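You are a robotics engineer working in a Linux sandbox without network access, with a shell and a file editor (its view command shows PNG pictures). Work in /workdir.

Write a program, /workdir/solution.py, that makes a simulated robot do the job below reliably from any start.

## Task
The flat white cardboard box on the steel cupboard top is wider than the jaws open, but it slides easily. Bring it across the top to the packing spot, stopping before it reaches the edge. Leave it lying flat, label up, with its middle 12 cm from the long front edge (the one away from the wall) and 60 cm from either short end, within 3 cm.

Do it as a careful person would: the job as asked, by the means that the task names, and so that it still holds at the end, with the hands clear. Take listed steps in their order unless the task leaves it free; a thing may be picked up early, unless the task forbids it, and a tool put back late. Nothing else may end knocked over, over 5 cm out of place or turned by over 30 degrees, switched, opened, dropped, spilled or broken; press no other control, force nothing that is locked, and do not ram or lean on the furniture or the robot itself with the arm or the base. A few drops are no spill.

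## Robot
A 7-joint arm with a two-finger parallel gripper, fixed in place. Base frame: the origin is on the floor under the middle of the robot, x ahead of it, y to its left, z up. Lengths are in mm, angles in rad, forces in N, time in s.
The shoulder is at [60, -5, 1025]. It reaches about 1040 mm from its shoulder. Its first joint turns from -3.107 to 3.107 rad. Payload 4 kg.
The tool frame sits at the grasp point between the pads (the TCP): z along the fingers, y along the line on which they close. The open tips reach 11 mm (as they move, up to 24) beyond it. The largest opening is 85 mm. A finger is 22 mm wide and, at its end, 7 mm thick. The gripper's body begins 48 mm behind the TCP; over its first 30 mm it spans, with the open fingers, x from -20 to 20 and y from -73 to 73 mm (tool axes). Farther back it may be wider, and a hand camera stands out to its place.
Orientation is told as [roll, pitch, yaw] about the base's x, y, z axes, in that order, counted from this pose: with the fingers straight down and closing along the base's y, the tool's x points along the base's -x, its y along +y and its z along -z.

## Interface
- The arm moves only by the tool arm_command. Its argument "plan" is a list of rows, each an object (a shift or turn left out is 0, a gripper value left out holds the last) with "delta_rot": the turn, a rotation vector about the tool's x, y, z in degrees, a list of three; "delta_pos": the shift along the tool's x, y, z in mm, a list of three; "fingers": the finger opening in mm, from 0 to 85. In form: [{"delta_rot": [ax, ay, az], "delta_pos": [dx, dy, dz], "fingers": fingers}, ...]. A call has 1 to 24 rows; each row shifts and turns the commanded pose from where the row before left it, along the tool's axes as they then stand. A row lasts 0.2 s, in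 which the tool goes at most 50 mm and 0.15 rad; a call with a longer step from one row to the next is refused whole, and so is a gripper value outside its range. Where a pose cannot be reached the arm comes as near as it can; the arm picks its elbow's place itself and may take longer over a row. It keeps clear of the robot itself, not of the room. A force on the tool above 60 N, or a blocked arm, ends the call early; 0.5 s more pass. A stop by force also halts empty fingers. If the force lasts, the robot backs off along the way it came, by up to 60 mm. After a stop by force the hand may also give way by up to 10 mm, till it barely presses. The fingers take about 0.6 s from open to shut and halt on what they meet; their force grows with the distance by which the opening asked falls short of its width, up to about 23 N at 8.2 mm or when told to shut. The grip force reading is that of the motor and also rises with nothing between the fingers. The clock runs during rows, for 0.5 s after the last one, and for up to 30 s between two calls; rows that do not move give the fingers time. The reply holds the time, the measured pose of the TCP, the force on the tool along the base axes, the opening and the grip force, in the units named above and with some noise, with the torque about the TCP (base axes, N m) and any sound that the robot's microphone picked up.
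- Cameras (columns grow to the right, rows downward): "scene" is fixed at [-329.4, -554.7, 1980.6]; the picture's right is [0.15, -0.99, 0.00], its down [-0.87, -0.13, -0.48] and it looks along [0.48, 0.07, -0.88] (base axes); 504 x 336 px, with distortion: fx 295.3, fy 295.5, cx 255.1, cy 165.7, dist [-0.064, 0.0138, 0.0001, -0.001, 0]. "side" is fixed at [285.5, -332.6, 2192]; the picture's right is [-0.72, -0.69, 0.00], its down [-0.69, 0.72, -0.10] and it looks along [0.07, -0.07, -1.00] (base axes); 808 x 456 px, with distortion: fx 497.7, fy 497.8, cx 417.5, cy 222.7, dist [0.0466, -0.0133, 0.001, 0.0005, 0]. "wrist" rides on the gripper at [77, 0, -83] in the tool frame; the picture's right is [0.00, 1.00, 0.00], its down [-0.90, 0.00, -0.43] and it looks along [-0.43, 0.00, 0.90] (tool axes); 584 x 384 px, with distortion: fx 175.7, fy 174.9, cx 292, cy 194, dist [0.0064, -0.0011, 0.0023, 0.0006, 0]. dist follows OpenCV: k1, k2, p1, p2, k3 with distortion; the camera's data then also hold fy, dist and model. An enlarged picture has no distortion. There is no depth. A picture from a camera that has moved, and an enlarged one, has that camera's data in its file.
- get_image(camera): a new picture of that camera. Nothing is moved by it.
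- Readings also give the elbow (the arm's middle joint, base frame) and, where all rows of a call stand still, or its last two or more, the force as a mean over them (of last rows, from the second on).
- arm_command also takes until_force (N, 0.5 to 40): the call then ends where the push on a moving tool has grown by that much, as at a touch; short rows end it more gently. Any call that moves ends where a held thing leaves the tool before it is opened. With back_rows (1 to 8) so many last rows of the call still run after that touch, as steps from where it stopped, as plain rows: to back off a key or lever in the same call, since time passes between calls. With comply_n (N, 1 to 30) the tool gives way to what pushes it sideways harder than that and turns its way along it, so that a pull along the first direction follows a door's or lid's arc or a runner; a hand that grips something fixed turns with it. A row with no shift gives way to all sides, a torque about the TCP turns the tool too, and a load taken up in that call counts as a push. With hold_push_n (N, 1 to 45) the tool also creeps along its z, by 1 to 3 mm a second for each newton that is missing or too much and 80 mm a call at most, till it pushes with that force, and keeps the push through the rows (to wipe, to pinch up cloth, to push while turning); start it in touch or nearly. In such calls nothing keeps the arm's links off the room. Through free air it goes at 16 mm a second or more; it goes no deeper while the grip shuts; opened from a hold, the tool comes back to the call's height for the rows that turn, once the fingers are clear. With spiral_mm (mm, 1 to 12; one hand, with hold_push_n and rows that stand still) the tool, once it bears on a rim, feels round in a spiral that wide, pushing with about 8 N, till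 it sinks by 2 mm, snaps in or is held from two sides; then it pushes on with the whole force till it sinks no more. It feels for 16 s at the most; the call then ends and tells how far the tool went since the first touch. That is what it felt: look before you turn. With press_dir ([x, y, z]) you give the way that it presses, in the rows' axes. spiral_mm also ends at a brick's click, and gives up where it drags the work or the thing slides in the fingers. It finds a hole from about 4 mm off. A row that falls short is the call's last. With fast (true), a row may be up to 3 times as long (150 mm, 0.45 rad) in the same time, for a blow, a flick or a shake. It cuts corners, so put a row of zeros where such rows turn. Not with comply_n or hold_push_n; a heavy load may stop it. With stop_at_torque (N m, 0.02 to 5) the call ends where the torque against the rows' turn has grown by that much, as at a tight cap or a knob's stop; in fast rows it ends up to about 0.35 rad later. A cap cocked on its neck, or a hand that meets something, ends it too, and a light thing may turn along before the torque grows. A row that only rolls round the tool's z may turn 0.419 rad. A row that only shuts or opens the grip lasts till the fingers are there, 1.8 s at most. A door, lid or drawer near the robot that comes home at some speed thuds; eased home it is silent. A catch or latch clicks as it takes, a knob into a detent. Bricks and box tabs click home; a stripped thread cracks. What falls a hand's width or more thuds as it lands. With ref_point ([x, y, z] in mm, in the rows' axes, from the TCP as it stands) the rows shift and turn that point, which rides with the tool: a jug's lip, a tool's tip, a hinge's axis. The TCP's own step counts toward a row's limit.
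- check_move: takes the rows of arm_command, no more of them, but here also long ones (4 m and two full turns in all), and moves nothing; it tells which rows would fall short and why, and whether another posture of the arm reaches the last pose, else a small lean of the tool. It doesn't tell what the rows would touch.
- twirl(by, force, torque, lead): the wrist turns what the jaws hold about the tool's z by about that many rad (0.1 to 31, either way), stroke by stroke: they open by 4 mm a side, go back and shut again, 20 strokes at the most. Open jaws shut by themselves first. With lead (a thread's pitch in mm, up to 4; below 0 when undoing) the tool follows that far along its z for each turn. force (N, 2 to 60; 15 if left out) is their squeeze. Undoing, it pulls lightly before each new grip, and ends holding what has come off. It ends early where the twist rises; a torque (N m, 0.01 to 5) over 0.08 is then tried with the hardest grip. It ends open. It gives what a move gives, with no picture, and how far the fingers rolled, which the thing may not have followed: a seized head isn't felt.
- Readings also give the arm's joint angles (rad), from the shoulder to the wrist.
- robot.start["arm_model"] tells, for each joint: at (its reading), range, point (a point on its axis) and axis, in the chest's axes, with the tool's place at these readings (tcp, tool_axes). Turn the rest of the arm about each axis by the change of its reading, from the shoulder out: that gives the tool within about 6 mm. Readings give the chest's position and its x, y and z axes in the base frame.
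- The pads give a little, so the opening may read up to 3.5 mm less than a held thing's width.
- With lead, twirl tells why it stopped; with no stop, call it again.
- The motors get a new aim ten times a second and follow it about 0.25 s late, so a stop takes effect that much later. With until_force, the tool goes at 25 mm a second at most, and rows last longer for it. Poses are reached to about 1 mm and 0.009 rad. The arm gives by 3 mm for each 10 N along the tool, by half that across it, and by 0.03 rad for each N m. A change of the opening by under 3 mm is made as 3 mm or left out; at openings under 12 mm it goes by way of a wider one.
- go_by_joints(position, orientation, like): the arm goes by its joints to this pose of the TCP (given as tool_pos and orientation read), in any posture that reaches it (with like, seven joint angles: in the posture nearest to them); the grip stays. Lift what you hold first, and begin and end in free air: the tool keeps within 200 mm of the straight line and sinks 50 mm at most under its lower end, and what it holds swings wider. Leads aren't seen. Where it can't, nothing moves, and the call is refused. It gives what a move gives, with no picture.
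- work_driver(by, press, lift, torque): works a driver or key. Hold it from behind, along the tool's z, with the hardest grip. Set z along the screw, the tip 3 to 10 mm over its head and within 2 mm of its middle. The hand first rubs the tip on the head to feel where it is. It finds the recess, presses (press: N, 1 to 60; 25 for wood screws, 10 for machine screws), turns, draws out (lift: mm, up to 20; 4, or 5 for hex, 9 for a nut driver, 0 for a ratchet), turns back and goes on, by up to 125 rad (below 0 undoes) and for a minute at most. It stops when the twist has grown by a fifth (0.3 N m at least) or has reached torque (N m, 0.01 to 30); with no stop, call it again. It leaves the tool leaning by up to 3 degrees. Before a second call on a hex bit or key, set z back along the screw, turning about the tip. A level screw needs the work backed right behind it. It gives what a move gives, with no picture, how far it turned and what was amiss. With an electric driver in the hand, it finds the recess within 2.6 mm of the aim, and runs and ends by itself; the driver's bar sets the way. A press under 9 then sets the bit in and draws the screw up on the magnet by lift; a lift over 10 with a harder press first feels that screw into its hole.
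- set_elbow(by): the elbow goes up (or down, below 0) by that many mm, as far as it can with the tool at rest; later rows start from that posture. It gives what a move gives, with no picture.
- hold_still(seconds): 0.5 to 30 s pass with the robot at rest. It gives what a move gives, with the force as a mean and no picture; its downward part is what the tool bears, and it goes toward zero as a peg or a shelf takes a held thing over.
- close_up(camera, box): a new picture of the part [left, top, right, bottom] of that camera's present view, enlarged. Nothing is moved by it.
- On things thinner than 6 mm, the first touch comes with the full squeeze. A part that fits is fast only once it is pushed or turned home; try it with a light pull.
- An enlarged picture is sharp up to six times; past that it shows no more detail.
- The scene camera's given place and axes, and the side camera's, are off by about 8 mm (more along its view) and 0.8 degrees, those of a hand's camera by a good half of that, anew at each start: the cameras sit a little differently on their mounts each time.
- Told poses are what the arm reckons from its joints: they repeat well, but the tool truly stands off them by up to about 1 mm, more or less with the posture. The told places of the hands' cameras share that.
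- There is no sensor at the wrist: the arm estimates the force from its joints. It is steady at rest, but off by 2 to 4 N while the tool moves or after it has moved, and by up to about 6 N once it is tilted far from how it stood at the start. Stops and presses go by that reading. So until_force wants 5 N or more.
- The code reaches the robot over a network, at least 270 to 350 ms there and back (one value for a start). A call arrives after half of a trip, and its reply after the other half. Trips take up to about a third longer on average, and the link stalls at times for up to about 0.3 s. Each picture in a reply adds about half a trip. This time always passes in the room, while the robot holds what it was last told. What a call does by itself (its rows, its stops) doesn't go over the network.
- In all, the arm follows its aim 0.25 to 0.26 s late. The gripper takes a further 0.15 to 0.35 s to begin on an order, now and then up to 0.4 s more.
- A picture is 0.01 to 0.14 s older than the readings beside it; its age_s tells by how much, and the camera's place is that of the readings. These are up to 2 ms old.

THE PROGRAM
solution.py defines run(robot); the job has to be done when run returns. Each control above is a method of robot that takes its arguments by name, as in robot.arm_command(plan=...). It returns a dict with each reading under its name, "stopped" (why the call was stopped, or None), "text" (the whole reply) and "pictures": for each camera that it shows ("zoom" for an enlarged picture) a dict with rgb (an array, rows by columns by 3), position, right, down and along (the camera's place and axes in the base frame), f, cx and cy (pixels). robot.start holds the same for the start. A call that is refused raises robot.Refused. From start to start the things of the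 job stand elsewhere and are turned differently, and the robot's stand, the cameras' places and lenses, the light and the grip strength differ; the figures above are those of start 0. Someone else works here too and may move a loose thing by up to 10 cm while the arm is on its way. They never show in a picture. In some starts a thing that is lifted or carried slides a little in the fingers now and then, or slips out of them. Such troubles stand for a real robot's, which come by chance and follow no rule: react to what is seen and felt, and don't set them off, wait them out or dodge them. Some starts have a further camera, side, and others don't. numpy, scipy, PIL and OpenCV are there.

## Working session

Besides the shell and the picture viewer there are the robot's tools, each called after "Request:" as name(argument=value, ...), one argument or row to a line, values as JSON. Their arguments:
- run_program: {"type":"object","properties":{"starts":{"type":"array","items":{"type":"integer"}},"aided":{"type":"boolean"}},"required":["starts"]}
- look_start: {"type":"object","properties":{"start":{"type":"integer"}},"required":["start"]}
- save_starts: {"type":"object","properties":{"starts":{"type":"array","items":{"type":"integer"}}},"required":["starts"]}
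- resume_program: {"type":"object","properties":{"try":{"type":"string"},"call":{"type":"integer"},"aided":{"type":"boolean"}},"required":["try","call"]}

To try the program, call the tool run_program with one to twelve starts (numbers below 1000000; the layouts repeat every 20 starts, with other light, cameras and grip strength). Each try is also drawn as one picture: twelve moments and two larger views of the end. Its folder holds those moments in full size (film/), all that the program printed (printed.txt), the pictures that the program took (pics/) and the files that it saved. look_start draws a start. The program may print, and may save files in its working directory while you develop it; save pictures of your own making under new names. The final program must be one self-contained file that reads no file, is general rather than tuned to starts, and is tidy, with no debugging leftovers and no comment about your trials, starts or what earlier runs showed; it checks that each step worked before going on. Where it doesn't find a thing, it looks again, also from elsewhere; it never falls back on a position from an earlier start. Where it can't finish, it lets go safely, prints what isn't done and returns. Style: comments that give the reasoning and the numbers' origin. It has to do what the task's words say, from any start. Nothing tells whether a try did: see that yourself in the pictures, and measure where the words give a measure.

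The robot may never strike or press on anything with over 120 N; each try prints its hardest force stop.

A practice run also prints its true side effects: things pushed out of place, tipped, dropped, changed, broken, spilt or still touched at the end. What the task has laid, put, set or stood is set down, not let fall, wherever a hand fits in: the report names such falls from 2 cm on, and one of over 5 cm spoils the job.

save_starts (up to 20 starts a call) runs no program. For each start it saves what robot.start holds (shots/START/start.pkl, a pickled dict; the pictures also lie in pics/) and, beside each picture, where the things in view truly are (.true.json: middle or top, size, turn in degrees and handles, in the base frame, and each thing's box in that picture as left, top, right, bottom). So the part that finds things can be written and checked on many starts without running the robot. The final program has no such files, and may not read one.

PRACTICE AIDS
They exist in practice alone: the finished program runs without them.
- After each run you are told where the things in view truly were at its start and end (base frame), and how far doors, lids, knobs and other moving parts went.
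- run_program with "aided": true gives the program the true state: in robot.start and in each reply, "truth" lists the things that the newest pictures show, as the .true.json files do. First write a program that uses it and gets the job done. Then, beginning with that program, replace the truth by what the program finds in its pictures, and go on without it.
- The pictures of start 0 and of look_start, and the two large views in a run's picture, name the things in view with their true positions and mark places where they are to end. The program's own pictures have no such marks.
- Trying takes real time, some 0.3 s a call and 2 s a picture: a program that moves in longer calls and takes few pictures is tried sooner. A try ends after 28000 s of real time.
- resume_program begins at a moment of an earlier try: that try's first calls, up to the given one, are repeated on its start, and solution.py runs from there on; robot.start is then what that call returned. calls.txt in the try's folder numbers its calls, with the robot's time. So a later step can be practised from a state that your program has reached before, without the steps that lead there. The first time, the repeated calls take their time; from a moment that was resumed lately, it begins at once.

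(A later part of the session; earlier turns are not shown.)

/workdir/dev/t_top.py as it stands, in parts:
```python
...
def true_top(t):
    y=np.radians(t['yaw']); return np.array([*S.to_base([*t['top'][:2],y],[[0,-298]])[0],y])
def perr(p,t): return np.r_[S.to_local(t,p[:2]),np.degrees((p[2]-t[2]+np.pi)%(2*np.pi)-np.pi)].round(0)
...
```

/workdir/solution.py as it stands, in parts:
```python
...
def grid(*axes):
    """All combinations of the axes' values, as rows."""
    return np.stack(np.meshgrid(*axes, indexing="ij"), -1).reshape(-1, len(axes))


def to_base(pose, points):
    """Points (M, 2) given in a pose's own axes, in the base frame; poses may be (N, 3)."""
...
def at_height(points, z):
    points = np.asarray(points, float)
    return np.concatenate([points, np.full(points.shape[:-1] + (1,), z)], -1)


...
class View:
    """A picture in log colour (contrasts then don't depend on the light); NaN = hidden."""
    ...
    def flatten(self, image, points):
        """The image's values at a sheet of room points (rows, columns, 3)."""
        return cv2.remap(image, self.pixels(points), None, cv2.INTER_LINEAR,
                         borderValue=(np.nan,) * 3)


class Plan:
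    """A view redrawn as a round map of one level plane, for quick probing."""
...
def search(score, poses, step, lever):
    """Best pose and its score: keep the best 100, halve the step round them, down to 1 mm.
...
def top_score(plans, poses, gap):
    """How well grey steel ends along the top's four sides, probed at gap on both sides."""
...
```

View /workdir/dev/m.png

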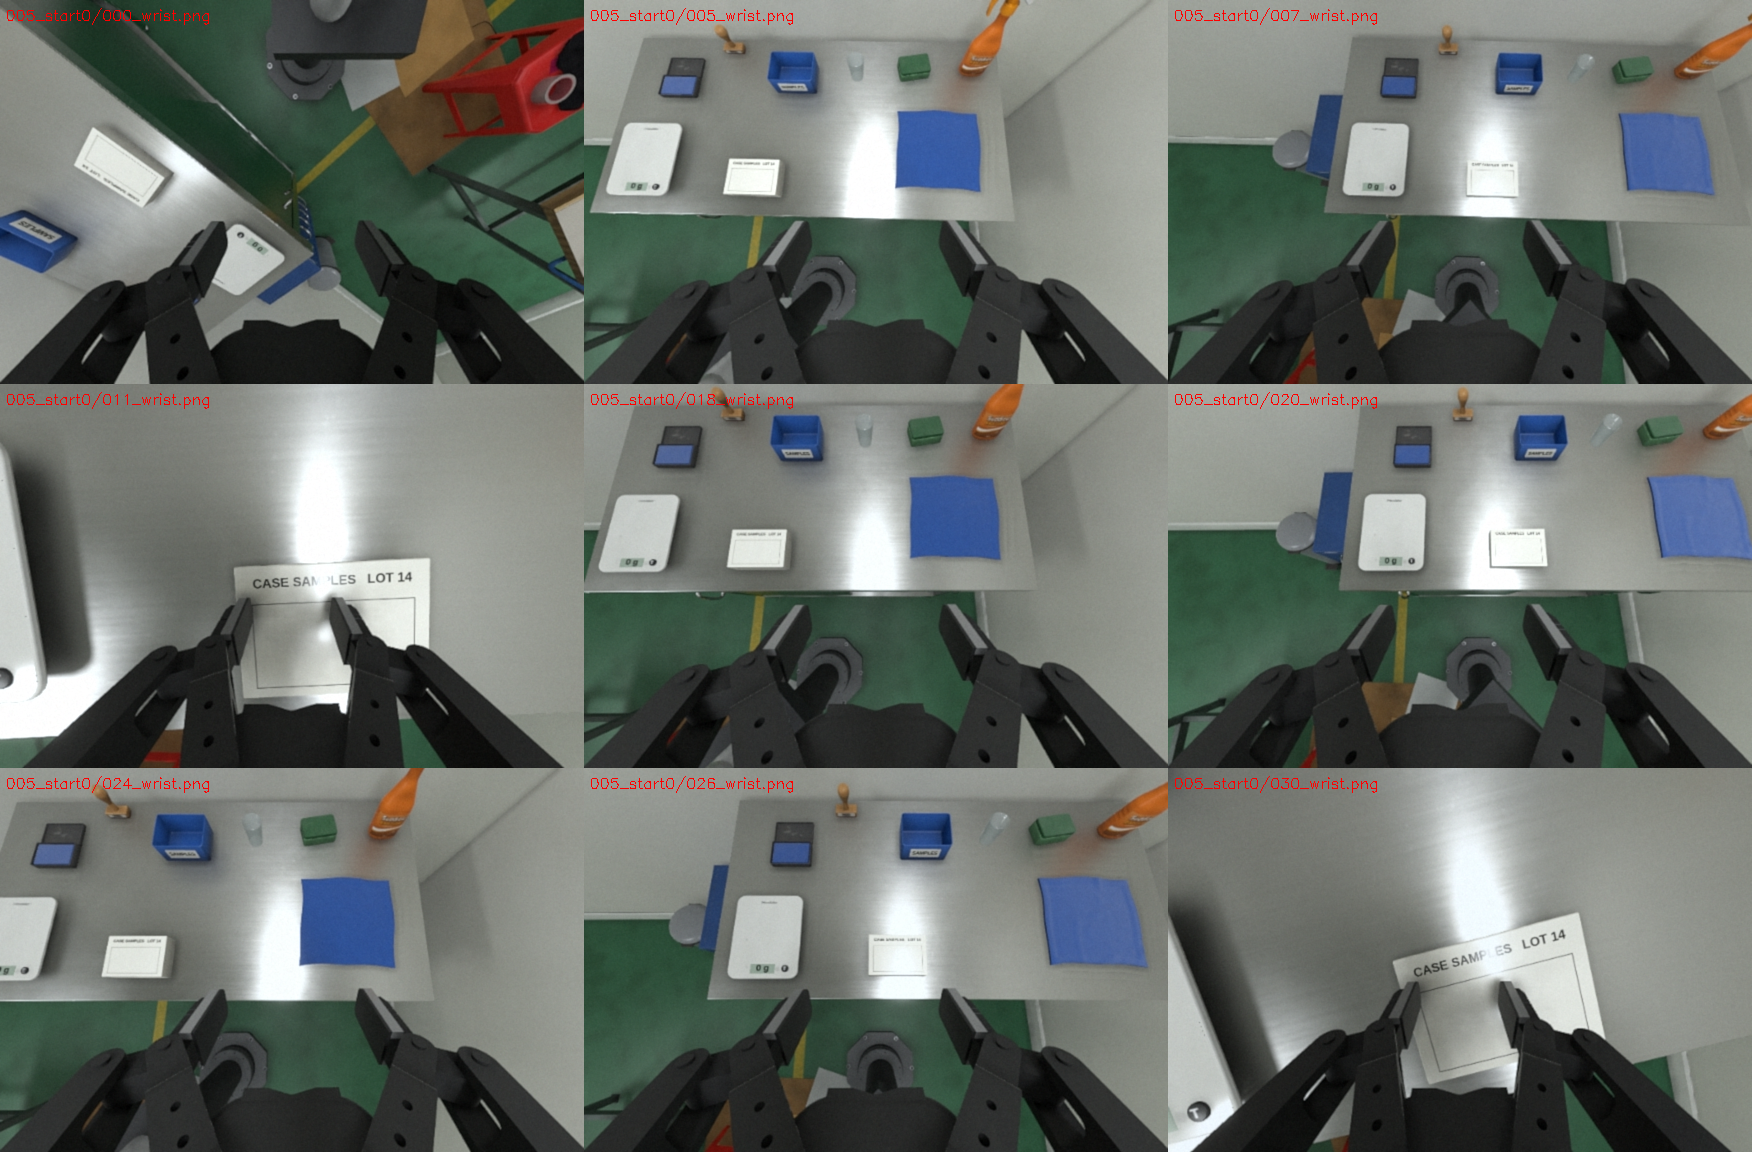

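```bash
cd /workdir && cat solution.py
```

```text
"""Slide the white cardboard box to the packing spot on the steel cupboard top.

The box is too wide to grip, and things may stand too close behind it for a push. So two
fingertips rest lightly on its lid and draw it along: the pads hold on card better than
card holds on steel. Each pass looks at the top from above, plans a way round the other
things, slides the box and lifts off, until a look shows the box at the spot.

Lengths are in mm, angles in rad. A flat "pose" is (x, y, yaw) in the base frame.
"""
import itertools
from collections import namedtuple

import cv2
import numpy as np
from scipy import ndimage, sparse
from scipy.sparse.csgraph import dijkstra
from scipy.spatial.transform import Rotation

# From the task; 60 cm from either end is midway between them.
SPOT = np.array([0.0, 120.0])   # from the middle of the front edge: along it, inward
TOLERANCE = 30.0
CLOSE_ENOUGH = 12.0             # leaves over half of the tolerance for measuring errors

# Measured sizes of the cupboard's top (its height is refitted in each survey) and the box.
TOP_LENGTH, TOP_DEPTH, TOP_HEIGHT = 1210.0, 596.0, 900.0
BOX_HALF, BOX_HEIGHT = np.array([70.0, 50.0]), 35.0
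PRINT_OFFSET, PRINT_HALF = 38.0, 58.0   # the label's line of print, along one long edge

# Fits score 0 to 1. Each limit lies between what the real thing and a look-alike score.
TOP_SEEN, LID_SEEN = 0.3, 0.55
LID_HALF_SEEN = 0.4             # from close by, where the fingers hide half of the lid
UNSEEN = 0.15                   # a hidden probe counts as weak evidence, not as a miss

WIDE_OPEN = 85.0                # keeps the fingers out of the hand camera's view
SPREAD = 55.0                   # two tips this far apart stop the box turning, and fit
                                # on its 100 mm wide lid however it is turned
TIP = np.array([-9.0, 0.0, 21.0])   # tool frame: the tips' edge that bears when leaning
PRESS, FIRM_PRESS = 8.0, 12.0   # N: twice the force reading's error; more after a slip
HOVER = 30.0                    # tips over the lid; the hand camera then sees all of it
MOVED = 30.0                    # more than two far views disagree about a box at rest
SLIPPED = 18.0                  # more than close views do; the tips are still on the lid
STROKE = 120.0                  # longest slide between two checks on the box
PASSES = 8

UP = np.array([0.0, 0.0, 1.0])
FINGERS_DOWN = np.diag([-1.0, 1.0, -1.0])   # tool axes at orientation [0, 0, 0]

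Top = namedtuple("Top", "pose height")      # pose: middle of the front edge, y inward


class Trouble(Exception):
    """The job cannot go on safely."""


# ---------------------------------------------------------------- plane geometry

def grid(*axes):
    """All combinations of the axes' values, as rows."""
    return np.stack(np.meshgrid(*axes, indexing="ij"), -1).reshape(-1, len(axes))


def to_base(pose, points):
    """Points (M, 2) given in a pose's own axes, in the base frame; poses may be (N, 3)."""
    pose, points = np.asarray(pose, np.float32), np.asarray(points, np.float32)
    x, y, yaw = (pose[..., i, None] for i in range(3))
    cos, sin = np.cos(yaw), np.sin(yaw)
    return np.stack([x + cos * points[:, 0] - sin * points[:, 1],
                     y + sin * points[:, 0] + cos * points[:, 1]], -1)


def to_local(pose, points):
    """The inverse of to_base, for one pose."""
    cos, sin = np.cos(pose[2]), np.sin(pose[2])
    return (np.asarray(points) - pose[:2]) @ np.array([[cos, -sin], [sin, cos]])


def at_height(points, z):
    points = np.asarray(points, float)
    return np.concatenate([points, np.full(points.shape[:-1] + (1,), z)], -1)


def rim(half, count):
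    """Points on a rectangle's sides (-y, +y, -x, +x; count each) and outward normals."""
    along = np.linspace(-0.9, 0.9, count)
    unit = np.concatenate([grid(along, [-1]), grid(along, [1]),
                           grid([-1], along), grid([1], along)])
    return unit * half, np.trunc(unit)


# ---------------------------------------------------------------- pictures

class View:
    """A picture in log colour (contrasts then don't depend on the light); NaN = hidden."""

    def __init__(self, camera, hand=None):
        self.camera = camera
        self.colour = np.log(camera["rgb"].astype(np.float32) + 10)   # +10 tames grain
        if hand is not None:
            self.colour[self.hand_mask(hand)] = np.nan

    def pixels(self, points):
        """Project points of the room with OpenCV's lens model."""
        cam = self.camera
        rays = points - cam["position"]
        depth = np.maximum(rays @ cam["along"], 1.0)
        x, y = rays @ cam["right"] / depth, rays @ cam["down"] / depth
        k1, k2, p1, p2, k3 = cam.get("dist", np.zeros(5))
        r2 = np.minimum(x * x + y * y, 5.0)     # the model folds back far off the picture
        gain = np.maximum(1 + r2 * (k1 + r2 * (k2 + r2 * k3)), 0.7)
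        u = x * gain + 2 * p1 * x * y + p2 * (r2 + 2 * x * x)
        v = y * gain + 2 * p2 * x * y + p1 * (r2 + 2 * y * y)
        found = np.stack([cam["cx"] + cam["f"] * u,
                          cam["cy"] + cam.get("fy", cam["f"]) * v], -1)
        return np.clip(found, -9999, 9999).astype(np.float32)

    def outline(self, *solids):
        """Mask of the pixels that convex solids, given by their corners, cover."""
        mask = np.zeros(self.colour.shape[:2], np.uint8)
        for corners in solids:
            hull = cv2.convexHull(np.round(self.pixels(corners)).astype(np.int32))
            cv2.fillConvexPoly(mask, hull, 1)
        return mask

    def hand_mask(self, readings):
        """Palm, links and fingers, from the gripper's sizes plus 6 px for the mount."""
        position, axes = tool_pose(readings)
        inner = readings["opening"] / 2
        tip = np.interp(readings["opening"], [0, SPREAD, WIDE_OPEN], [24, TIP[2], 11])
        solids = [grid([-35, 35], [-38, 38], [-54, -70])]
        for side in (-1, 1):
            solids.append(grid([-11, 11], [side * inner, side * (inner + 10)], [tip, -20]))
            solids.append(np.concatenate([
                grid([-14, 14], [side * inner, side * (inner + 22)], [tip - 38]),
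                grid([-20, 20], [side * 15, side * 73], [-60])]))
        mask = self.outline(*(position + solid @ axes.T for solid in solids))
        return cv2.dilate(mask, np.ones((13, 13), np.uint8)) > 0

    def flatten(self, image, points):
        """The image's values at a sheet of room points (rows, columns, 3)."""
        return cv2.remap(image, self.pixels(points), None, cv2.INTER_LINEAR,
                         borderValue=(np.nan,) * 3)


class Plan:
    """A view redrawn as a round map of one level plane, for quick probing."""

    def __init__(self, view, middle, radius, height, cell):
        steps = np.arange(-radius, radius + cell, cell)
        sheet = grid(steps, steps)[:, ::-1].reshape(len(steps), -1, 2)
        flat = view.flatten(view.colour, at_height(sheet + middle, height))
        flat[np.linalg.norm(sheet, axis=-1) > radius] = np.nan
        smooth = cv2.GaussianBlur(flat, (5, 5), 0.8)
        self.colour = np.where(np.isnan(smooth), flat, smooth)
        self.light = self.colour.mean(-1)
        self.corner, self.cell = (np.asarray(middle) - radius).astype(np.float32), cell

    def probe(self, image, poses, points):
        cells = (to_base(poses, points) - self.corner) / np.float32(self.cell)
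        return cv2.remap(image, cells, None, cv2.INTER_LINEAR, borderValue=(np.nan,) * 3)


def evidence(contrast, half_sure):
    """Contrast as 0 to 1; it saturates so that no single strong edge can carry a fit."""
    contrast = np.maximum(contrast, 0)
    return contrast / (contrast + half_sure)


def mean_seen(values, hidden_value):
    """Row means in which a hidden probe counts a quarter, so little seen proves little."""
    weights = np.where(np.isnan(values), 0.25, 1.0)
    return (np.nan_to_num(values, nan=hidden_value) * weights).sum(1) / weights.sum(1)


def greyness(colour):
    """1 for steel or card (colour casts stay under 0.2 in log), 0 for coloured things."""
    red, green, blue = np.moveaxis(colour, -1, 0)
    spread = np.maximum(np.maximum(abs(red - green), abs(green - blue)), abs(blue - red))
    return np.clip((0.45 - spread) / 0.25, 0, 1)


def search(score, poses, step, lever):
    """Best pose and its score: keep the best 100, halve the step round them, down to 1 mm.

    score(poses, step) must accept a pose that is off by half a step; a turn by
    step / lever moves the shape's far end by one step.
    """
    around = grid(*[[-1, 0, 1]] * 3) * [1, 1, 1 / lever]
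    while True:
        scores = np.concatenate([score(poses[i:i + 10000], step)
                                 for i in range(0, len(poses), 10000)])
        poses = poses[np.argsort(-scores)[:100]]
        if step <= 1:
            return poses[0], float(scores.max())
        step /= 2
        poses = np.unique((poses[:, None] + around * step).reshape(-1, 3).round(4), axis=0)


# ---------------------------------------------------------------- the cupboard top

def top_score(plans, poses, gap):
    """How well grey steel ends along the top's four sides, probed at gap on both sides."""
    points, outward = rim(np.array([TOP_LENGTH, TOP_DEPTH]) / 2, 16)
    points = points + [0, TOP_DEPTH / 2]
    weights = np.repeat([0.4, 0.1, 0.25, 0.25], 16) / 16    # the back is grey on grey
    total = 0.0
    for plan in plans:
        inside = plan.probe(plan.colour, poses, points - gap * outward)
        outside = plan.probe(plan.colour, poses, points + gap * outward)
        edge = evidence(np.linalg.norm(inside - outside, axis=-1), 0.2) * greyness(inside)
        total = total + np.nan_to_num(edge, nan=UNSEEN) @ weights
    return total / len(plans)


def rough_top(views):
    """Try every top that faces the robot with its front edge within the arm's reach."""
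    plans = [Plan(view, np.zeros(2), 1800, TOP_HEIGHT, 10) for view in views]
    offsets = grid(np.arange(-700, 701, 30), np.arange(200, 851, 30))
    poses = np.concatenate([at_height(to_base([0, 0, yaw], offsets), yaw)
                            for yaw in np.radians(np.arange(0, 360, 3))])
    # The fixed cameras' 8 mm and 0.8 degrees shift their maps by up to 30 mm.
    pose, score = search(lambda p, step: top_score(plans, p, 30), poses, 30, TOP_LENGTH / 2)
    return Top(pose, TOP_HEIGHT), score


def exact_top(views, top):
    """Refit the top to the hand camera's views; its known length fixes the height."""
    # The ends show faintly from afar, so the rough fit is least sure along the edge.
    places = to_base(top.pose, grid(np.arange(-432, 433, 24), np.arange(-96, 97, 24)))
    poses = np.concatenate([at_height(places, top.pose[2] + turn)
                            for turn in np.radians(np.arange(-10, 11, 2))])

    def fit(height):
        # Farther than 680 from the camera, things on the top lean over the edge behind them.
        plans = [Plan(view, view.camera["position"][:2], 680, height, 3) for view in views]
        pose, score = search(lambda p, step: top_score(plans, p, max(step, 4)),
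                             poses, 24, TOP_LENGTH / 2)
        return Top(pose, height), score

    def best(heights):
        return max(map(fit, heights), key=lambda found: found[1])

    rough, _ = best(top.height + np.arange(-36, 37, 12))
    return best(rough.height + np.arange(-8, 9, 4))


# ---------------------------------------------------------------- the box

def lid_score(plan, steel, poses, gap):
    """How well a white, box-sized patch with four edges and a line of print shows."""
    points, outward = rim(BOX_HALF, 8)
    step = (plan.probe(plan.light, poses, points - gap * outward)
            - plan.probe(plan.light, poses, points + gap * outward))
    # Against glare the card is the darker side; such an edge counts for less.
    edges = mean_seen(evidence(np.maximum(step, -0.4 * step), 0.08), 0.0)

    # The print is darker than the bare card 7 mm to either side; an edge is not.
    along = np.linspace(-PRINT_HALF, PRINT_HALF, 16)
    below, line, above = (plan.probe(plan.light, poses, grid(along, [PRINT_OFFSET + off]))
                          for off in (-7, 0, 7))
    ink = mean_seen(evidence(np.minimum(below, above) - line, 0.04), 0.0)

    # Other things are about as big, but coloured, or darker than even shaded card.
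    card = plan.probe(plan.colour, poses, grid([-45, -15, 15, 45], [-25, 10]))
    white = greyness(card) * np.clip((card.mean(-1) - steel + 0.25) / 0.25, 0, 1)
    return (0.7 * edges + 0.3 * ink) * mean_seen(white, 0.9)


def find_lid(view, places, yaws, height):
    """The box's pose and score, searched round places 8 mm and yaws 9 degrees apart."""
    middle = places.mean(0)
    plan = Plan(view, middle, np.linalg.norm(places - middle, axis=1).max() + 100, height, 2)
    grey = plan.light[greyness(plan.colour) > 0.5]
    if not grey.size:
        return None, 0.0
    steel = np.percentile(grey, 30)     # glare and the lid only add to the bright end
    poses = np.concatenate([at_height(places, yaw) for yaw in yaws])
    return search(lambda p, step: lid_score(plan, steel, p, max(step, 4.5)),
                  poses, 8, BOX_HALF[0])


def lid_on_top(views, top):
    """The box's pose, from the views that show it clearly; None if none does."""
    places = to_base(top.pose, grid(np.arange(40 - TOP_LENGTH / 2, TOP_LENGTH / 2 - 40, 8),
                                    np.arange(24, TOP_DEPTH - 24, 8)))
    yaws = np.radians(np.arange(0, 360, 9))
    fits = [(view, *find_lid(view, places, yaws, top.height + BOX_HEIGHT)) for view in views]
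    _, best, best_score = max(fits, key=lambda fit: fit[2])
    if best_score < LID_SEEN:
        return None
    agreeing = [(view, pose) for view, pose, score in fits
                if score >= LID_SEEN and np.linalg.norm(pose[:2] - best[:2]) <= MOVED]
    # A tilted camera's error on the top grows with the square of the distance.
    weights = [np.linalg.norm(view.camera["position"] - [*pose[:2], top.height]) ** -4
               for view, pose in agreeing]
    return np.append(np.average([pose[:2] for _, pose in agreeing], 0, weights), best[2])


def lid_near(view, box, height):
    """The search is wider than the 10 cm by which someone may have moved the box."""
    shifts = np.arange(-120, 121, 8)
    yaws = box[2] + np.radians([-9, 0, 9])
    return find_lid(view, box[:2] + grid(shifts, shifts), yaws, height)


# ---------------------------------------------------------------- the way across the top

CELL = 4.0
MAP_X = np.arange(-TOP_LENGTH / 2, TOP_LENGTH / 2 + 1, CELL)
MAP_Y = np.arange(0, TOP_DEPTH + 1, CELL)
MAP = grid(MAP_X, MAP_Y).reshape(len(MAP_X), len(MAP_Y), 2)     # in the top's own axes


def other_things(views, top, box):
    """Map cells on which something other than the box stands.

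    A thing's foot covers its cells in every view, while glare, mirror images and the
    parts that stand up shift with the camera; so only what all views agree on is kept.
< truncated lines 319-339 >
...our = (coloured | ~known).all(0) & known.any(0)
    by_outline = ndimage.binary_opening(np.all(outlined, axis=0), np.ones((5, 5)))
    return ndimage.binary_opening(by_colour, np.ones((2, 2))) | by_outline


def under_box(values, turn, grow):
    """For the box's middle on each cell, the sum of the values under its grown outline."""
    steps = np.arange(-25, 26) * CELL
    inside = (abs(to_local(np.array([0, 0, turn]), grid(steps, steps))) <= BOX_HALF + grow)
    kernel = inside.all(1).reshape(len(steps), -1).astype(np.float32)
    return cv2.filter2D(values.astype(np.float32), -1, kernel, borderType=cv2.BORDER_REPLICATE)


def cells_of(points):
    cells = np.round((points - MAP[0, 0]) / CELL).astype(int)
    return tuple(np.clip(cells, 0, np.array(MAP.shape[:2]) - 1).T)


def line(start, end, step):
    return np.linspace(start, end, int(np.ceil(np.linalg.norm(end - start) / step)) + 1)


def cheapest_way(cost, start, end):
    """Corners of the cheapest way over the cost map, straightened where that is no dearer."""
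    index = np.arange(cost.size).reshape(cost.shape)
    pairs = [(index[:-1], index[1:], 1), (index[:, :-1], index[:, 1:], 1),
             (index[:-1, :-1], index[1:, 1:], 2 ** 0.5), (index[:-1, 1:], index[1:, :-1], 2 ** 0.5)]
    graph = sum(sparse.csr_matrix((length * (cost.flat[a.ravel()] + cost.flat[b.ravel()]) / 2,
                                   (a.ravel(), b.ravel())), shape=(cost.size, cost.size))
                for a, b, length in pairs)
    left, onward = dijkstra(graph, directed=False, indices=index[cells_of(end)],
                            return_predecessors=True)
    chain = [index[cells_of(start)]]
    while onward[chain[-1]] >= 0:
        chain.append(onward[chain[-1]])
    points, left = MAP.reshape(-1, 2)[chain], left[chain] * CELL

    def straight_will_do(i, j):
        mean_cost = cost[cells_of(line(points[i], points[j], CELL / 2))].mean()
        return mean_cost * np.linalg.norm(points[j] - points[i]) <= 1.05 * (left[i] - left[j])

    corners = [0]
    while corners[-1] < len(chain) - 1:
        i = corners[-1]
        corners.append(next((j for j in range(len(chain) - 1, i + 1, -1)
                             if straight_will_do(i, j)), i + 1))
    return np.array([start, *points[corners[1:-1]], end])


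def plan_way(views, top, box):
    """Corners (base frame) of a way for the box's middle to the spot, or None if barred."""
    things = other_things(views, top, box)
    turn = box[2] - top.pose[2]
    barred = things.copy()
    barred[[0, -1]] = barred[:, [0, -1]] = True     # the top's edges are to be shunned too
    # Nearness costs from 30 mm on, steeply: a box that starts hard by a thing draws away.
    nearness = np.clip(1 - ndimage.distance_transform_edt(~barred) * CELL / 30, 0, 1) ** 2
    cost = 1 + 0.2 * np.maximum(under_box(nearness, turn, 0), 0)
    way = cheapest_way(cost, to_local(top.pose, box[:2]), SPOT)
    # The map is good to about 12 mm, so only a deeper overlap means a real collision.
    overlap = under_box(things, turn, -12)
    if any(overlap[cells_of(line(a, b, CELL))].max() > 3.5 for a, b in zip(way, way[1:])):
        return None
    return to_base(top.pose, way).astype(float)


# ---------------------------------------------------------------- the arm

def tool_pose(readings):
    turn = Rotation.from_euler("xyz", readings["orientation"]).as_matrix()
    return np.array(readings["tool_pos"], float), turn @ FINGERS_DOWN


def hand_axes(heading, lean):
    """Fingers down, leaning out toward heading, tips level, the camera on the far side.

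    Facing away from the shoulder, this leaves the last joint in the middle of its range.
    """
    ahead = np.array([np.cos(heading), np.sin(heading), 0.0])
    z = ahead * np.sin(lean) - UP * np.cos(lean)
    x = ahead * np.cos(lean) + UP * np.sin(lean)
    return np.column_stack([x, np.cross(z, x), z])


def rows_between(start, end, step):
    """Rows of at most step mm and 0.14 rad (0.15 is allowed) from one tool pose to another."""
    shift = end[0] - start[0]
    turn = Rotation.from_matrix(start[1].T @ end[1]).as_rotvec()
    count = int(np.ceil(max(np.linalg.norm(shift) / step, np.linalg.norm(turn) / 0.14, 1)))
    rows = []
    for k in range(count):
        axes = start[1] @ Rotation.from_rotvec(turn * k / count).as_matrix()
        rows.append({"delta_pos": (axes.T @ shift / count).tolist(),
                     "delta_rot": np.degrees(turn / count).tolist()})
    return rows


class Arm:
    def __init__(self, robot):
        self.robot, self.readings = robot, robot.start
        model = robot.start["arm_model"]
        shoulder, elbow, wrist = np.array(model["point"])[[1, 3, 5]]
        self.shoulder = (robot.start["chest position"]
                         + shoulder @ np.array(robot.start["chest axes"]))
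        self.hand_length = np.linalg.norm(wrist - model["tcp"])
        # 30 mm short of the stretched arm, where it would track badly.
        self.reach = np.linalg.norm(elbow - shoulder) + np.linalg.norm(wrist - elbow) - 30

    def pose(self):
        return tool_pose(self.readings)

    def tips(self):
        position, axes = self.pose()
        return position + axes @ TIP

    def heading_to(self, place):
        return np.arctan2(place[1] - self.shoulder[1], place[0] - self.shoulder[0])

    def reaches(self, position, axes):
        wrist = position - self.hand_length * axes[:, 2]
        return np.linalg.norm(wrist - self.shoulder) <= self.reach

    def tips_at(self, point, heading):
        """Tool pose with the tips at a point, leaning no more than the reach demands.

        At 20 degrees the camera looks straight down; past 60 the palm nears the lid.
        """
        for lean in np.radians(np.arange(20, 61)):
            axes = hand_axes(heading, lean)
            position = point - axes @ TIP
            if self.reaches(position + HOVER * UP, axes):
                return position, axes
        raise Trouble("the box's way lies beyond the arm's reach")

    def send(self, rows, **options):
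        for first in range(0, len(rows), 24):       # 24 rows a call at most
            self.readings = self.robot.arm_command(plan=rows[first:first + 24], **options)
            if self.readings["stopped"]:
                break
        return self.readings["stopped"]

    def move(self, position, axes, step=40.0, fingers=None):
        """A straight move through free air."""
        rows = rows_between(self.pose(), (position, axes), step)
        if fingers is not None:
            rows[0]["fingers"] = fingers
        stopped = self.send(rows)
        if stopped:
            raise Trouble(f"a move was stopped ({stopped})")

    def swing(self, position, axes):
        """A move high over everything that also brings the elbow back upright."""
        orientation = Rotation.from_matrix(axes @ FINGERS_DOWN).as_euler("xyz")
        upright = [self.heading_to(position), 0.3, 0.0, 1.0, 0.0, 1.5, 0.0]
        try:
            self.readings = self.robot.go_by_joints(
                position=position.tolist(), orientation=orientation.tolist(), like=upright)
        except self.robot.Refused:
            self.move(position, axes)
        if self.readings["stopped"]:
            raise Trouble(f"a move was stopped ({self.readings['stopped']})")

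    def rise(self, height):
        """Back along the fingers, which draws the arm in, up to a height of the tool."""
        position, axes = self.pose()
        if position[2] < height:
            self.move(position + axes[:, 2] * (height - position[2]) / axes[2, 2], axes)

    def lift_off(self):
        """Straight up first, so that the tips don't drag the box as they leave it."""
        position, axes = self.pose()
        self.move(position + (HOVER + 10) * UP, axes, step=8)

    def look(self, camera="wrist"):
        picture = self.robot.get_image(camera=camera)["pictures"][camera]
        return View(picture, self.readings if camera == "wrist" else None)


# ---------------------------------------------------------------- the job

CLEAR = 150.0       # tool height over the top that clears the low things round the box
LOOKOUT = 390.0     # from this tool height the hand camera takes in the whole top
# Places to look from, in the top's axes. The steel glares in a streak 200 mm wide under
# the camera; of two views over 400 mm apart, one at least shows the box clear of it.
VIEW_PAIRS = ([[220, -30], [-220, -30]], [[150, -60], [-300, -60]], [[280, 0], [-150, 0]])


def look_from(arm, place, heading, height):
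    """Take a picture from high over a place, or from as near to it as the arm reaches."""
    axes = hand_axes(heading, np.radians(35))   # the camera then looks 10 degrees ahead
    position = at_height(place, height + LOOKOUT)
    inward = at_height(arm.shoulder[:2] - place, 0)
    for share in np.linspace(0, 0.6, 31):
        if arm.reaches(position + share * inward, axes):
            break
    arm.swing(position + share * inward, axes)
    return arm.look()


def find_top(arm):
    """The top, roughly; if the first pictures don't show it, the hand looks round."""
    views = [View(picture, arm.readings if name == "wrist" else None)
             for name, picture in arm.robot.start["pictures"].items()]
    top, score = rough_top(views)
    arm.rise(TOP_HEIGHT + LOOKOUT - 50)
    heading = arm.heading_to(arm.pose()[0])
    for turn in np.radians([0, -50, 50]):
        if score >= TOP_SEEN:
            break
        place = to_base([*arm.shoulder[:2], heading + turn], [[400, 0]])[0]
        top, score = rough_top([look_from(arm, place, heading + turn, TOP_HEIGHT),
                                arm.look("scene")])
    if score < TOP_SEEN:
        raise Trouble("the cupboard top was not found")
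    return top


def survey(arm, top, setbacks):
    """Measure the top and the box in the same pictures, so that camera errors cancel.

    If a pair of views doesn't do, or an earlier pass had a setback, another pair is used.
    """
    for attempt in range(len(VIEW_PAIRS) + 1):
        pair = VIEW_PAIRS[(setbacks + attempt) % len(VIEW_PAIRS)]
        views = [look_from(arm, place, top.pose[2] + np.pi / 2, top.height)
                 for place in to_base(top.pose, pair)]
        fitted, score = exact_top(views, top)
        if score < TOP_SEEN:
            top, _ = rough_top(views + [arm.look("scene")])
            continue
        # Views taken far from where they were meant to be may not show both ends well.
        well_placed = np.linalg.norm(fitted.pose[:2] - top.pose[:2]) < 100
        top = fitted
        box = lid_on_top(views, top) if well_placed else None
        if box is not None:
            return top, box, views
    raise Trouble("the box was not found on the cupboard top")


def box_under_hand(arm, expected, lid_height, within):
    """The box's pose as the hand camera sees it, or None if it isn't where expected."""
    box, score = lid_near(arm.look(), expected, lid_height)
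    if score >= LID_HALF_SEEN and np.linalg.norm(box[:2] - expected[:2]) <= within:
        return box
    return None


def press_options(arm, force):
    return {"hold_push_n": force, "press_dir": (arm.pose()[1].T @ -UP).tolist()}


def rest_on_lid(arm, box, lid_height, heading, force):
    """Set the tips on the lid's middle. Returns the box's pose, or None if it has gone."""
    position, axes = arm.tips_at(at_height(box[:2], lid_height), heading)
    hover = position + HOVER * UP
    arm.move(hover - axes[:, 2] * CLEAR, axes, fingers=SPREAD)
    arm.move(hover, axes, step=25)
    box = box_under_hand(arm, box, lid_height, MOVED)
    if box is None:
        return None
    position, axes = arm.tips_at(at_height(box[:2], lid_height), heading)
    arm.move(position + HOVER * UP, axes)
    # Straight down in 2 mm rows for a soft touch; it ends half a box's height over the top.
    rows = rows_between(arm.pose(), (position - BOX_HEIGHT / 2 * UP, axes), 2.0)
    if not arm.send(rows, until_force=6.0):
        return None
    arm.send([{"delta_pos": [0, 0, 0]}] * 5, **press_options(arm, force))
    if abs(arm.tips()[2] - lid_height) > BOX_HEIGHT / 2:
        return None
    return box_under_hand(arm, box, arm.tips()[2], SLIPPED)


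def slide(arm, way, box, heading, force):
    """Draw the box along the way, stroke by stroke. False if it failed to follow the tips."""
    first_tips = arm.tips()
    for start, end in zip(way, way[1:]):
        for point in line(start, end, STROKE)[1:]:
            shift = point - way[0]
            target = arm.tips_at(at_height(first_tips[:2] + shift, arm.tips()[2]), heading)
            # 8 mm a row is 40 mm/s: the box cannot coast on when the hand stops.
            if arm.send(rows_between(arm.pose(), target, 8.0), **press_options(arm, force)):
                return False
            if box_under_hand(arm, box + [*shift, 0], arm.tips()[2], SLIPPED) is None:
                return False
    return True


def bring_box(arm):
    top, force, setbacks = find_top(arm), PRESS, 0
    for passes in itertools.count():
        top, box, views = survey(arm, top, setbacks)
        along, inward = to_local(top.pose, box[:2])
        miss = np.hypot(along - SPOT[0], inward - SPOT[1])
        print(f"The box lies {inward:.0f} mm from the front edge, {along:+.0f} mm from "
              f"midway between the ends: {miss:.0f} mm from the spot.")
        if miss <= CLOSE_ENOUGH or (passes == PASSES and miss <= TOLERANCE):
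            return
        if passes == PASSES:
            raise Trouble(f"the box is still {miss:.0f} mm from the packing spot")
        way = plan_way(views, top, box)
        if way is None:
            print("Other things seem to bar the box's way; looking again.")
            setbacks += 1
            continue
        # Turning the hand a little after a setback changes what glare and fingers hide.
        heading = arm.heading_to(box[:2]) + (0.0, 0.2, -0.2)[setbacks % 3]
        box = rest_on_lid(arm, box, top.height + BOX_HEIGHT, heading, force)
        if box is None:
            print("The box is not under the hand as expected; looking again.")
            setbacks += 1
        elif not slide(arm, way, box, heading, force):
            print("The box did not follow the fingertips; looking again.")
            setbacks, force = setbacks + 1, FIRM_PRESS
        arm.lift_off()
        arm.rise(top.height + CLEAR + 100)
        arm.move(*arm.pose(), fingers=WIDE_OPEN)


def run(robot):
    arm = Arm(robot)
    try:
        bring_box(arm)
        print("Done: the box lies at the packing spot and the hand is clear.")
    except (Trouble, robot.Refused) as why:
        print(f"Not done: {why}.")
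        try:
            if arm.pose()[0][2] < TOP_HEIGHT + CLEAR:
                arm.lift_off()
                arm.rise(TOP_HEIGHT + CLEAR)
        except (Trouble, robot.Refused) as also:
            print(f"The hand could not be lifted clear: {also}.")
```

```bash
cd /workdir && ls runs/ && ls runs/005_start0 runs/005_start0/pics && cat runs/005_start0/printed.txt && cat runs/005_start0/calls.txt
```

```text
002_start0
002_start10
003_start1
003_start11
003_start12
003_start14
003_start18
003_start19
003_start3
003_start30
003_start5
003_start7
005_start0
005_start10
005_start11
005_start12
005_start36
005_start5
runs/005_start0:
calls.txt
film
film.png
pics
printed.txt
solution.py

runs/005_start0/pics:
000_scene.json
000_scene.png
000_side.json
000_side.png
000_wrist.json
000_wrist.png
005_wrist.json
005_wrist.png
007_wrist.json
007_wrist.png
011_wrist.json
011_wrist.png
018_wrist.json
018_wrist.png
020_wrist.json
020_wrist.png
024_wrist.json
024_wrist.png
026_wrist.json
026_wrist.png
030_wrist.json
030_wrist.png
036_wrist.json
036_wrist.png
039_wrist.json
039_wrist.png
043_wrist.json
043_wrist.png
048_wrist.json
048_wrist.png
050_wrist.json
050_wrist.png
052_wrist.json
052_wrist.png
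058_wrist.json
058_wrist.png
061_wrist.json
061_wrist.png
The box lies 115 mm from the front edge, -180 mm from midway between the ends: 180 mm from the spot.
The box is not under the hand as expected; looking again.
The box lies 125 mm from the front edge, -144 mm from midway between the ends: 145 mm from the spot.
Other things seem to bar the box's way; looking again.
The box lies 116 mm from the front edge, -136 mm from midway between the ends: 136 mm from the spot.
The box is not under the hand as expected; looking again.
The box lies 106 mm from the front edge, -131 mm from midway between the ends: 132 mm from the spot.
The box lies 122 mm from the front edge, +0 mm from midway between the ends: 2 mm from the spot.
Done: the box lies at the packing spot and the hand is clear.
1 9.0 s arm_command
2 20.8 s go_by_joints
3 21.1 s get_image
4 24.9 s go_by_joints
5 25.2 s get_image
6 45.6 s arm_command
7 47.6 s arm_command
8 48.0 s get_image
9 50.3 s arm_command
10 51.9 s arm_command
11 53.6 s arm_command
12 57.4 s go_by_joints
13 57.7 s get_image
14 62.4 s go_by_joints
15 62.7 s get_image
16 89.4 s go_by_joints
17 89.7 s get_image
18 93.3 s go_by_joints
19 93.6 s get_image
20 111.5 s arm_command
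21 113.8 s arm_command
22 114.2 s get_image
23 116.4 s arm_command
24 118.1 s arm_command
25 119.5 s arm_command
26 124.2 s go_by_joints
27 124.4 s get_image
28 128.6 s go_by_joints
29 128.9 s get_image
30 150.7 s arm_command
31 152.9 s arm_command
32 153.2 s get_image
33 154.5 s arm_command
34 158.7 s arm_command
35 160.4 s arm_command
36 160.8 s get_image
37 163.8 s arm_command
38 164.2 s get_image
39 167.2 s arm_command
40 167.5 s get_image
41 169.6 s arm_command
42 171.5 s arm_command
43 173.1 s arm_command
44 175.9 s go_by_joints
45 176.2 s get_image
46 180.1 s go_by_joints
47 180.4 s get_image
```

```bash
cd /workdir && sed -n 315,342p solution.py; cat runs/005_start0/pics/005_wrist.json; echo; cat runs/005_start0/pics/007_wrist.json; echo; cat runs/005_start0/pics/018_wrist.json; echo; cat dev/t_top.py; cat dev/t_top2.py
```

```text
    A thing's foot covers its cells in every view, while glare, mirror images and the
    parts that stand up shift with the camera; so only what all views agree on is kept.
    """
    sheet = at_height(to_base(top.pose, MAP.reshape(-1, 2)), top.height)
    sheet = sheet.reshape(MAP.shape[:2] + (3,))
    corners = to_base(box, grid([-1, 1], [-1, 1]) * (BOX_HALF + 6))
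    solid = np.concatenate([at_height(corners, top.height + z) for z in (0, BOX_HEIGHT)])
    coloured, outlined, known = [], [], []
    for view in views:
        colour = view.flatten(view.colour, sheet)
        shown = np.isfinite(colour[..., 0])
        behind_box = view.flatten(view.outline(solid).astype(np.float32), sheet) > 0
        unlike_steel = np.nan_to_num(colour - np.nanmedian(colour, axis=(0, 1)))
        light = unlike_steel.mean(-1)
        # Steel stays within 0.3 of its own hue and over half of its usual brightness.
        coloured.append((np.ptp(unlike_steel, axis=-1) > 0.3) | (light < -0.7))
        # White or clear things show by their sharp outline; brushed steel varies slowly.
        sharp = ndimage.gaussian_gradient_magnitude(light, 0.8) > 0.03
        sharp &= ndimage.binary_erosion(shown, iterations=3)
        outlined.append(ndimage.binary_fill_holes(sharp | behind_box) & ~behind_box)
        known.append(shown & ~behind_box)
    coloured, known = np.array(coloured), np.array(known)
    by_colour = (coloured | ~known).all(0) & known.any(0)
    by_outline = ndimage.binary_opening(np.all(outlined, axis=0), np.ones((5, 5)))
    return ndimage.binary_opening(by_colour, np.ones((2, 2))) | by_outline


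{"position": [75.3, -591.3, 1402.2], "right": [-0.6866, -0.7271, -0.0056], "down": [-0.7166, 0.678, -0.1633], "along": [0.1226, -0.1082, -0.9866], "f": 175.7, "cx": 292.0, "cy": 194.0, "fy": 174.9, "dist": [0.0064, -0.0011, 0.0023, 0.0006, 0], "model": "radial", "age_s": 0.052}
{"position": [376.9, -281.5, 1402.5], "right": [-0.6844, -0.7291, 0.0032], "down": [-0.7197, 0.6748, -0.1627], "along": [0.1164, -0.1137, -0.9867], "f": 175.7, "cx": 292.0, "cy": 194.0, "fy": 174.9, "dist": [0.0064, -0.0011, 0.0023, 0.0006, 0], "model": "radial", "age_s": 0.048}
{"position": [85.8, -540.5, 1366.3], "right": [-0.706, -0.7082, 0.0001], "down": [-0.6991, 0.697, -0.1597], "along": [0.113, -0.1128, -0.9872], "f": 175.7, "cx": 292.0, "cy": 194.0, "fy": 174.9, "dist": [0.0064, -0.0011, 0.0023, 0.0006, 0], "model": "radial", "age_s": 0.031}
import sys,pickle,json,glob,time,os,numpy as np
sys.path.insert(0,'.')
import solution as S
def true_top(t):
    y=np.radians(t['yaw']); return np.array([*S.to_base([*t['top'][:2],y],[[0,-298]])[0],y])
def perr(p,t): return np.r_[S.to_local(t,p[:2]),np.degrees((p[2]-t[2]+np.pi)%(2*np.pi)-np.pi)].round(0)
if __name__=='__main__':
  for s in map(int,sys.argv[1:]):
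    d=pickle.load(open(f'shots/{s}/start.pkl','rb'))
    t=true_top([t for t in json.load(open(f'shots/{s}/pics/000_scene.true.json'))['things'] if 'top' in t][0])
    out=[]
    for cams in (['scene','wrist','side'],['scene','wrist']):
        t0=time.process_time()
        top,sc=S.rough_top([S.View(d['pictures'][c],d if c=='wrist' else None) for c in cams])
        out.append(f'{perr(top.pose,t)} {sc:.2f} {time.process_time()-t0:.1f}s')
    print(s,' | '.join(out),flush=True)
import sys,pickle,glob,numpy as np
sys.path.insert(0,'.'); sys.path.insert(0,'dev')
import solution as S
from t_top import true_top,perr
np.set_printoptions(precision=2,suppress=True,linewidth=200)
def mk(hs,n):
    def top_score(plans, poses, gap):
        points, outward = S.rim(np.array([S.TOP_LENGTH, S.TOP_DEPTH]) / 2, n)
        points = points + [0, S.TOP_DEPTH / 2]
        weights = np.repeat([0.4, 0.1, 0.25, 0.25], n) / n
        total = 0.0
        for plan in plans:
            inside = plan.probe(plan.colour, poses, points - gap * outward)
            outside = plan.probe(plan.colour, poses, points + gap * outward)
            edge = S.evidence(np.linalg.norm(inside - outside, axis=-1), hs) * S.greyness(inside)
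            total = total + np.nan_to_num(edge, nan=S.UNSEEN) @ weights
        return total / len(plans)
    return top_score
for f in ['runs/003_start18/data.pkl','runs/003_start19/data.pkl','runs/003_start30/data.pkl','runs/003_start5/data.pkl']:
    D=pickle.load(open(f,'rb')); t=true_top(D[0]['top'])
    views=[S.View(d['pic'],d['r']) for d in D[:2]]
    mid=S.to_base(t,[[0,300]])[0]
    for hs in(.25,.1):
        sc=mk(hs,16); o=[]
        for h in range(884,925,4):
            plans=[S.Plan(v,mid,800,h,3.5) for v in views]
            p,s=S.search(lambda p,st:sc(plans,p,max(st,4)),t+S.grid([-16,-8,0,8,16],[-8,0,8],[-.01,0,.01]),8,600)
            o.append(f'{s:.3f}({perr(p,t)[0]:.0f})')
        print(f[9:16],hs,*o)
    # profile across each end at z=900
    for v in views:
        plan=S.Plan(v,mid,800,900,2)
        for e in(-605,605):
            xs=np.arange(-24,25,4)+e
            pr=np.nanmedian(plan.probe(plan.light,t[None],S.grid(xs,np.arange(60,500,8)))[0].reshape(len(xs),-1),1)
            print('    ',e,np.diff(pr))
```

```bash
cd /workdir && cat > dev/rp.py <<'E'
import sys,json,glob,numpy as np
from PIL import Image
sys.path.insert(0,'.'); sys.path.insert(0,'dev')
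import solution as S
from scipy.spatial.transform import Rotation
np.set_printoptions(precision=2,suppress=True,linewidth=200)
def load(f,opening=85):
    c=json.load(open(f+'.json'))
    for k in('position','right','down','along','dist'): c[k]=np.array(c[k],float)
    c['rgb']=np.array(Image.open(f+'.png').convert('RGB'))
    if 'wrist' not in f: return S.View(c)
    # tool from the camera
    Rc=np.column_stack([c['right'],c['down'],c['along']])
    Rt=np.column_stack([[0,1,0],[-.902,0,-.431],[-.431,0,.902]])
    axes=Rc@np.linalg.inv(Rt)
    u,_,v=np.linalg.svd(axes); axes=u@v
    pos=c['position']-axes@[77,0,-83]
    r={'tool_pos':pos,'orientation':Rotation.from_matrix(axes@S.FINGERS_DOWN).as_euler('xyz'),'opening':opening}
    return S.View(c,r)
def truetop(s):
    from t_top import true_top
    return true_top([t for t in json.load(open(f'shots/{s}/pics/000_scene.true.json'))['things'] if 'top' in t][0])
E
cat > dev/t1.py <<'E'
from rp import *
from t_top import perr
t=truetop(0)
d='runs/005_start0/pics/'
for a,b in(('005','007'),('018','020'),('024','026'),('030','036')):
    try: views=[load(d+a+'_wrist'),load(d+b+'_wrist')]
    except Exception as e: print(e); continue
    print(a,b,[v.camera['position'] for v in views])
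    places = S.to_base(t, S.grid(np.arange(-96, 97, 24), np.arange(-96, 97, 24)))
    poses = np.concatenate([S.at_height(places, t[2] + turn) for turn in np.radians(np.arange(-4, 5, 2))])
    for h in range(852,940,8):
        plans=[S.Plan(v,v.camera['position'][:2],680,h,3) for v in views]
        p,s=S.search(lambda p,st:S.top_score(plans,p,max(st,4)),poses,24,600)
        print('   ',h,f'{s:.3f}',perr(p,t))
E
OMP_NUM_THREADS=1 python3 dev/t1.py
```

```text
005 007 [array([  75.3, -591.3, 1402.2]), array([ 376.9, -281.5, 1402.5])]
    852 0.401 [-37.   7.   0.]
    860 0.402 [22.  7.  0.]
    868 0.398 [-21.   7.   0.]
    876 0.384 [-16.   7.   0.]
    884 0.373 [-12.   7.   0.]
    892 0.417 [-3.  7.  0.]
    900 0.398 [1. 8. 0.]
    908 0.401 [10.  7.  0.]
    916 0.407 [14.  6.  0.]
    924 0.392 [21.  6.  0.]
    932 0.398 [27.  6.  0.]
018 020 [array([  85.8, -540.5, 1366.3]), array([ 402.7, -221. , 1366.5])]
    852 0.437 [-33.  11.   0.]
    860 0.435 [-25.  10.   0.]
    868 0.429 [-19.   9.   0.]
    876 0.427 [-13.   9.   0.]
    884 0.423 [-7.  8.  0.]
    892 0.460 [-2.  8.  0.]
    900 0.433 [0. 6. 0.]
    908 0.432 [9. 6. 0.]
    916 0.426 [14.  5.  0.]
    924 0.413 [20.  5.  0.]
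    932 0.410 [25.  4.  0.]
024 026 [array([  79. , -640.1, 1350.2]), array([ 381.3, -333.9, 1350.2])]
    852 0.363 [-43.   3.   0.]
    860 0.357 [-31.   4.   0.]
    868 0.371 [17.  5.  0.]
    876 0.375 [-19.   4.   0.]
    884 0.367 [-12.   5.   0.]
    892 0.394 [-2.  5.  0.]
    900 0.379 [-1.  5.  0.]
    908 0.384 [10.  7.  0.]
    916 0.381 [18.  6.  0.]
    924 0.376 [26.  6.  0.]
    932 0.368 [32.  7.  0.]
030 036 [array([ 452.5, -455.9, 1064.9]), array([  87.2, -578.4, 1375. ])]
    852 0.284 [35.  6.  0.]
    860 0.282 [28.  7.  0.]
    868 0.282 [21.  6.  0.]
    876 0.284 [13.  8.  1.]
    884 0.285 [9. 6. 1.]
    892 0.284 [-0.  4.  0.]
    900 0.295 [-8.  5.  0.]
    908 0.285 [-12.   5.   0.]
    916 0.282 [-20.   4.   0.]
    924 0.279 [-27.   3.   0.]
    932 0.281 [-31.   4.   1.]
```

```bash
cd /workdir && cat > dev/t2.py <<'E'
from rp import *
import cv2
def topview(v,t,h=900,cell=1.5):
    xs=np.arange(-700,700,cell); ys=np.arange(680,-80,-cell)
    g=S.grid(ys,xs)[:,::-1]
    sheet=S.at_height(S.to_base(t,g),h).reshape(len(ys),len(xs),3)
    im=v.flatten(v.camera['rgb'].astype(np.float32),sheet)
    im=np.nan_to_num(im).astype(np.uint8).copy()
    for x in(-600,600):
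        for y in (-40,640): cv2.circle(im,(int((x+700)/cell),int((680-y)/cell)),3,(255,0,0),-1)
    for y in(0,596):
        for x in (-660,660): cv2.circle(im,(int((x+700)/cell),int((680-y)/cell)),3,(255,0,0),-1)
    return im
if __name__=='__main__':
    t=truetop(0); d='runs/005_start0/pics/'
    ims=[topview(load(d+a+'_wrist'),t) for a in('005','007')]
    Image.fromarray(np.vstack(ims)).save('dev/m.png')
E
OMP_NUM_THREADS=1 python3 dev/t2.py
```

```text
(no output)
```

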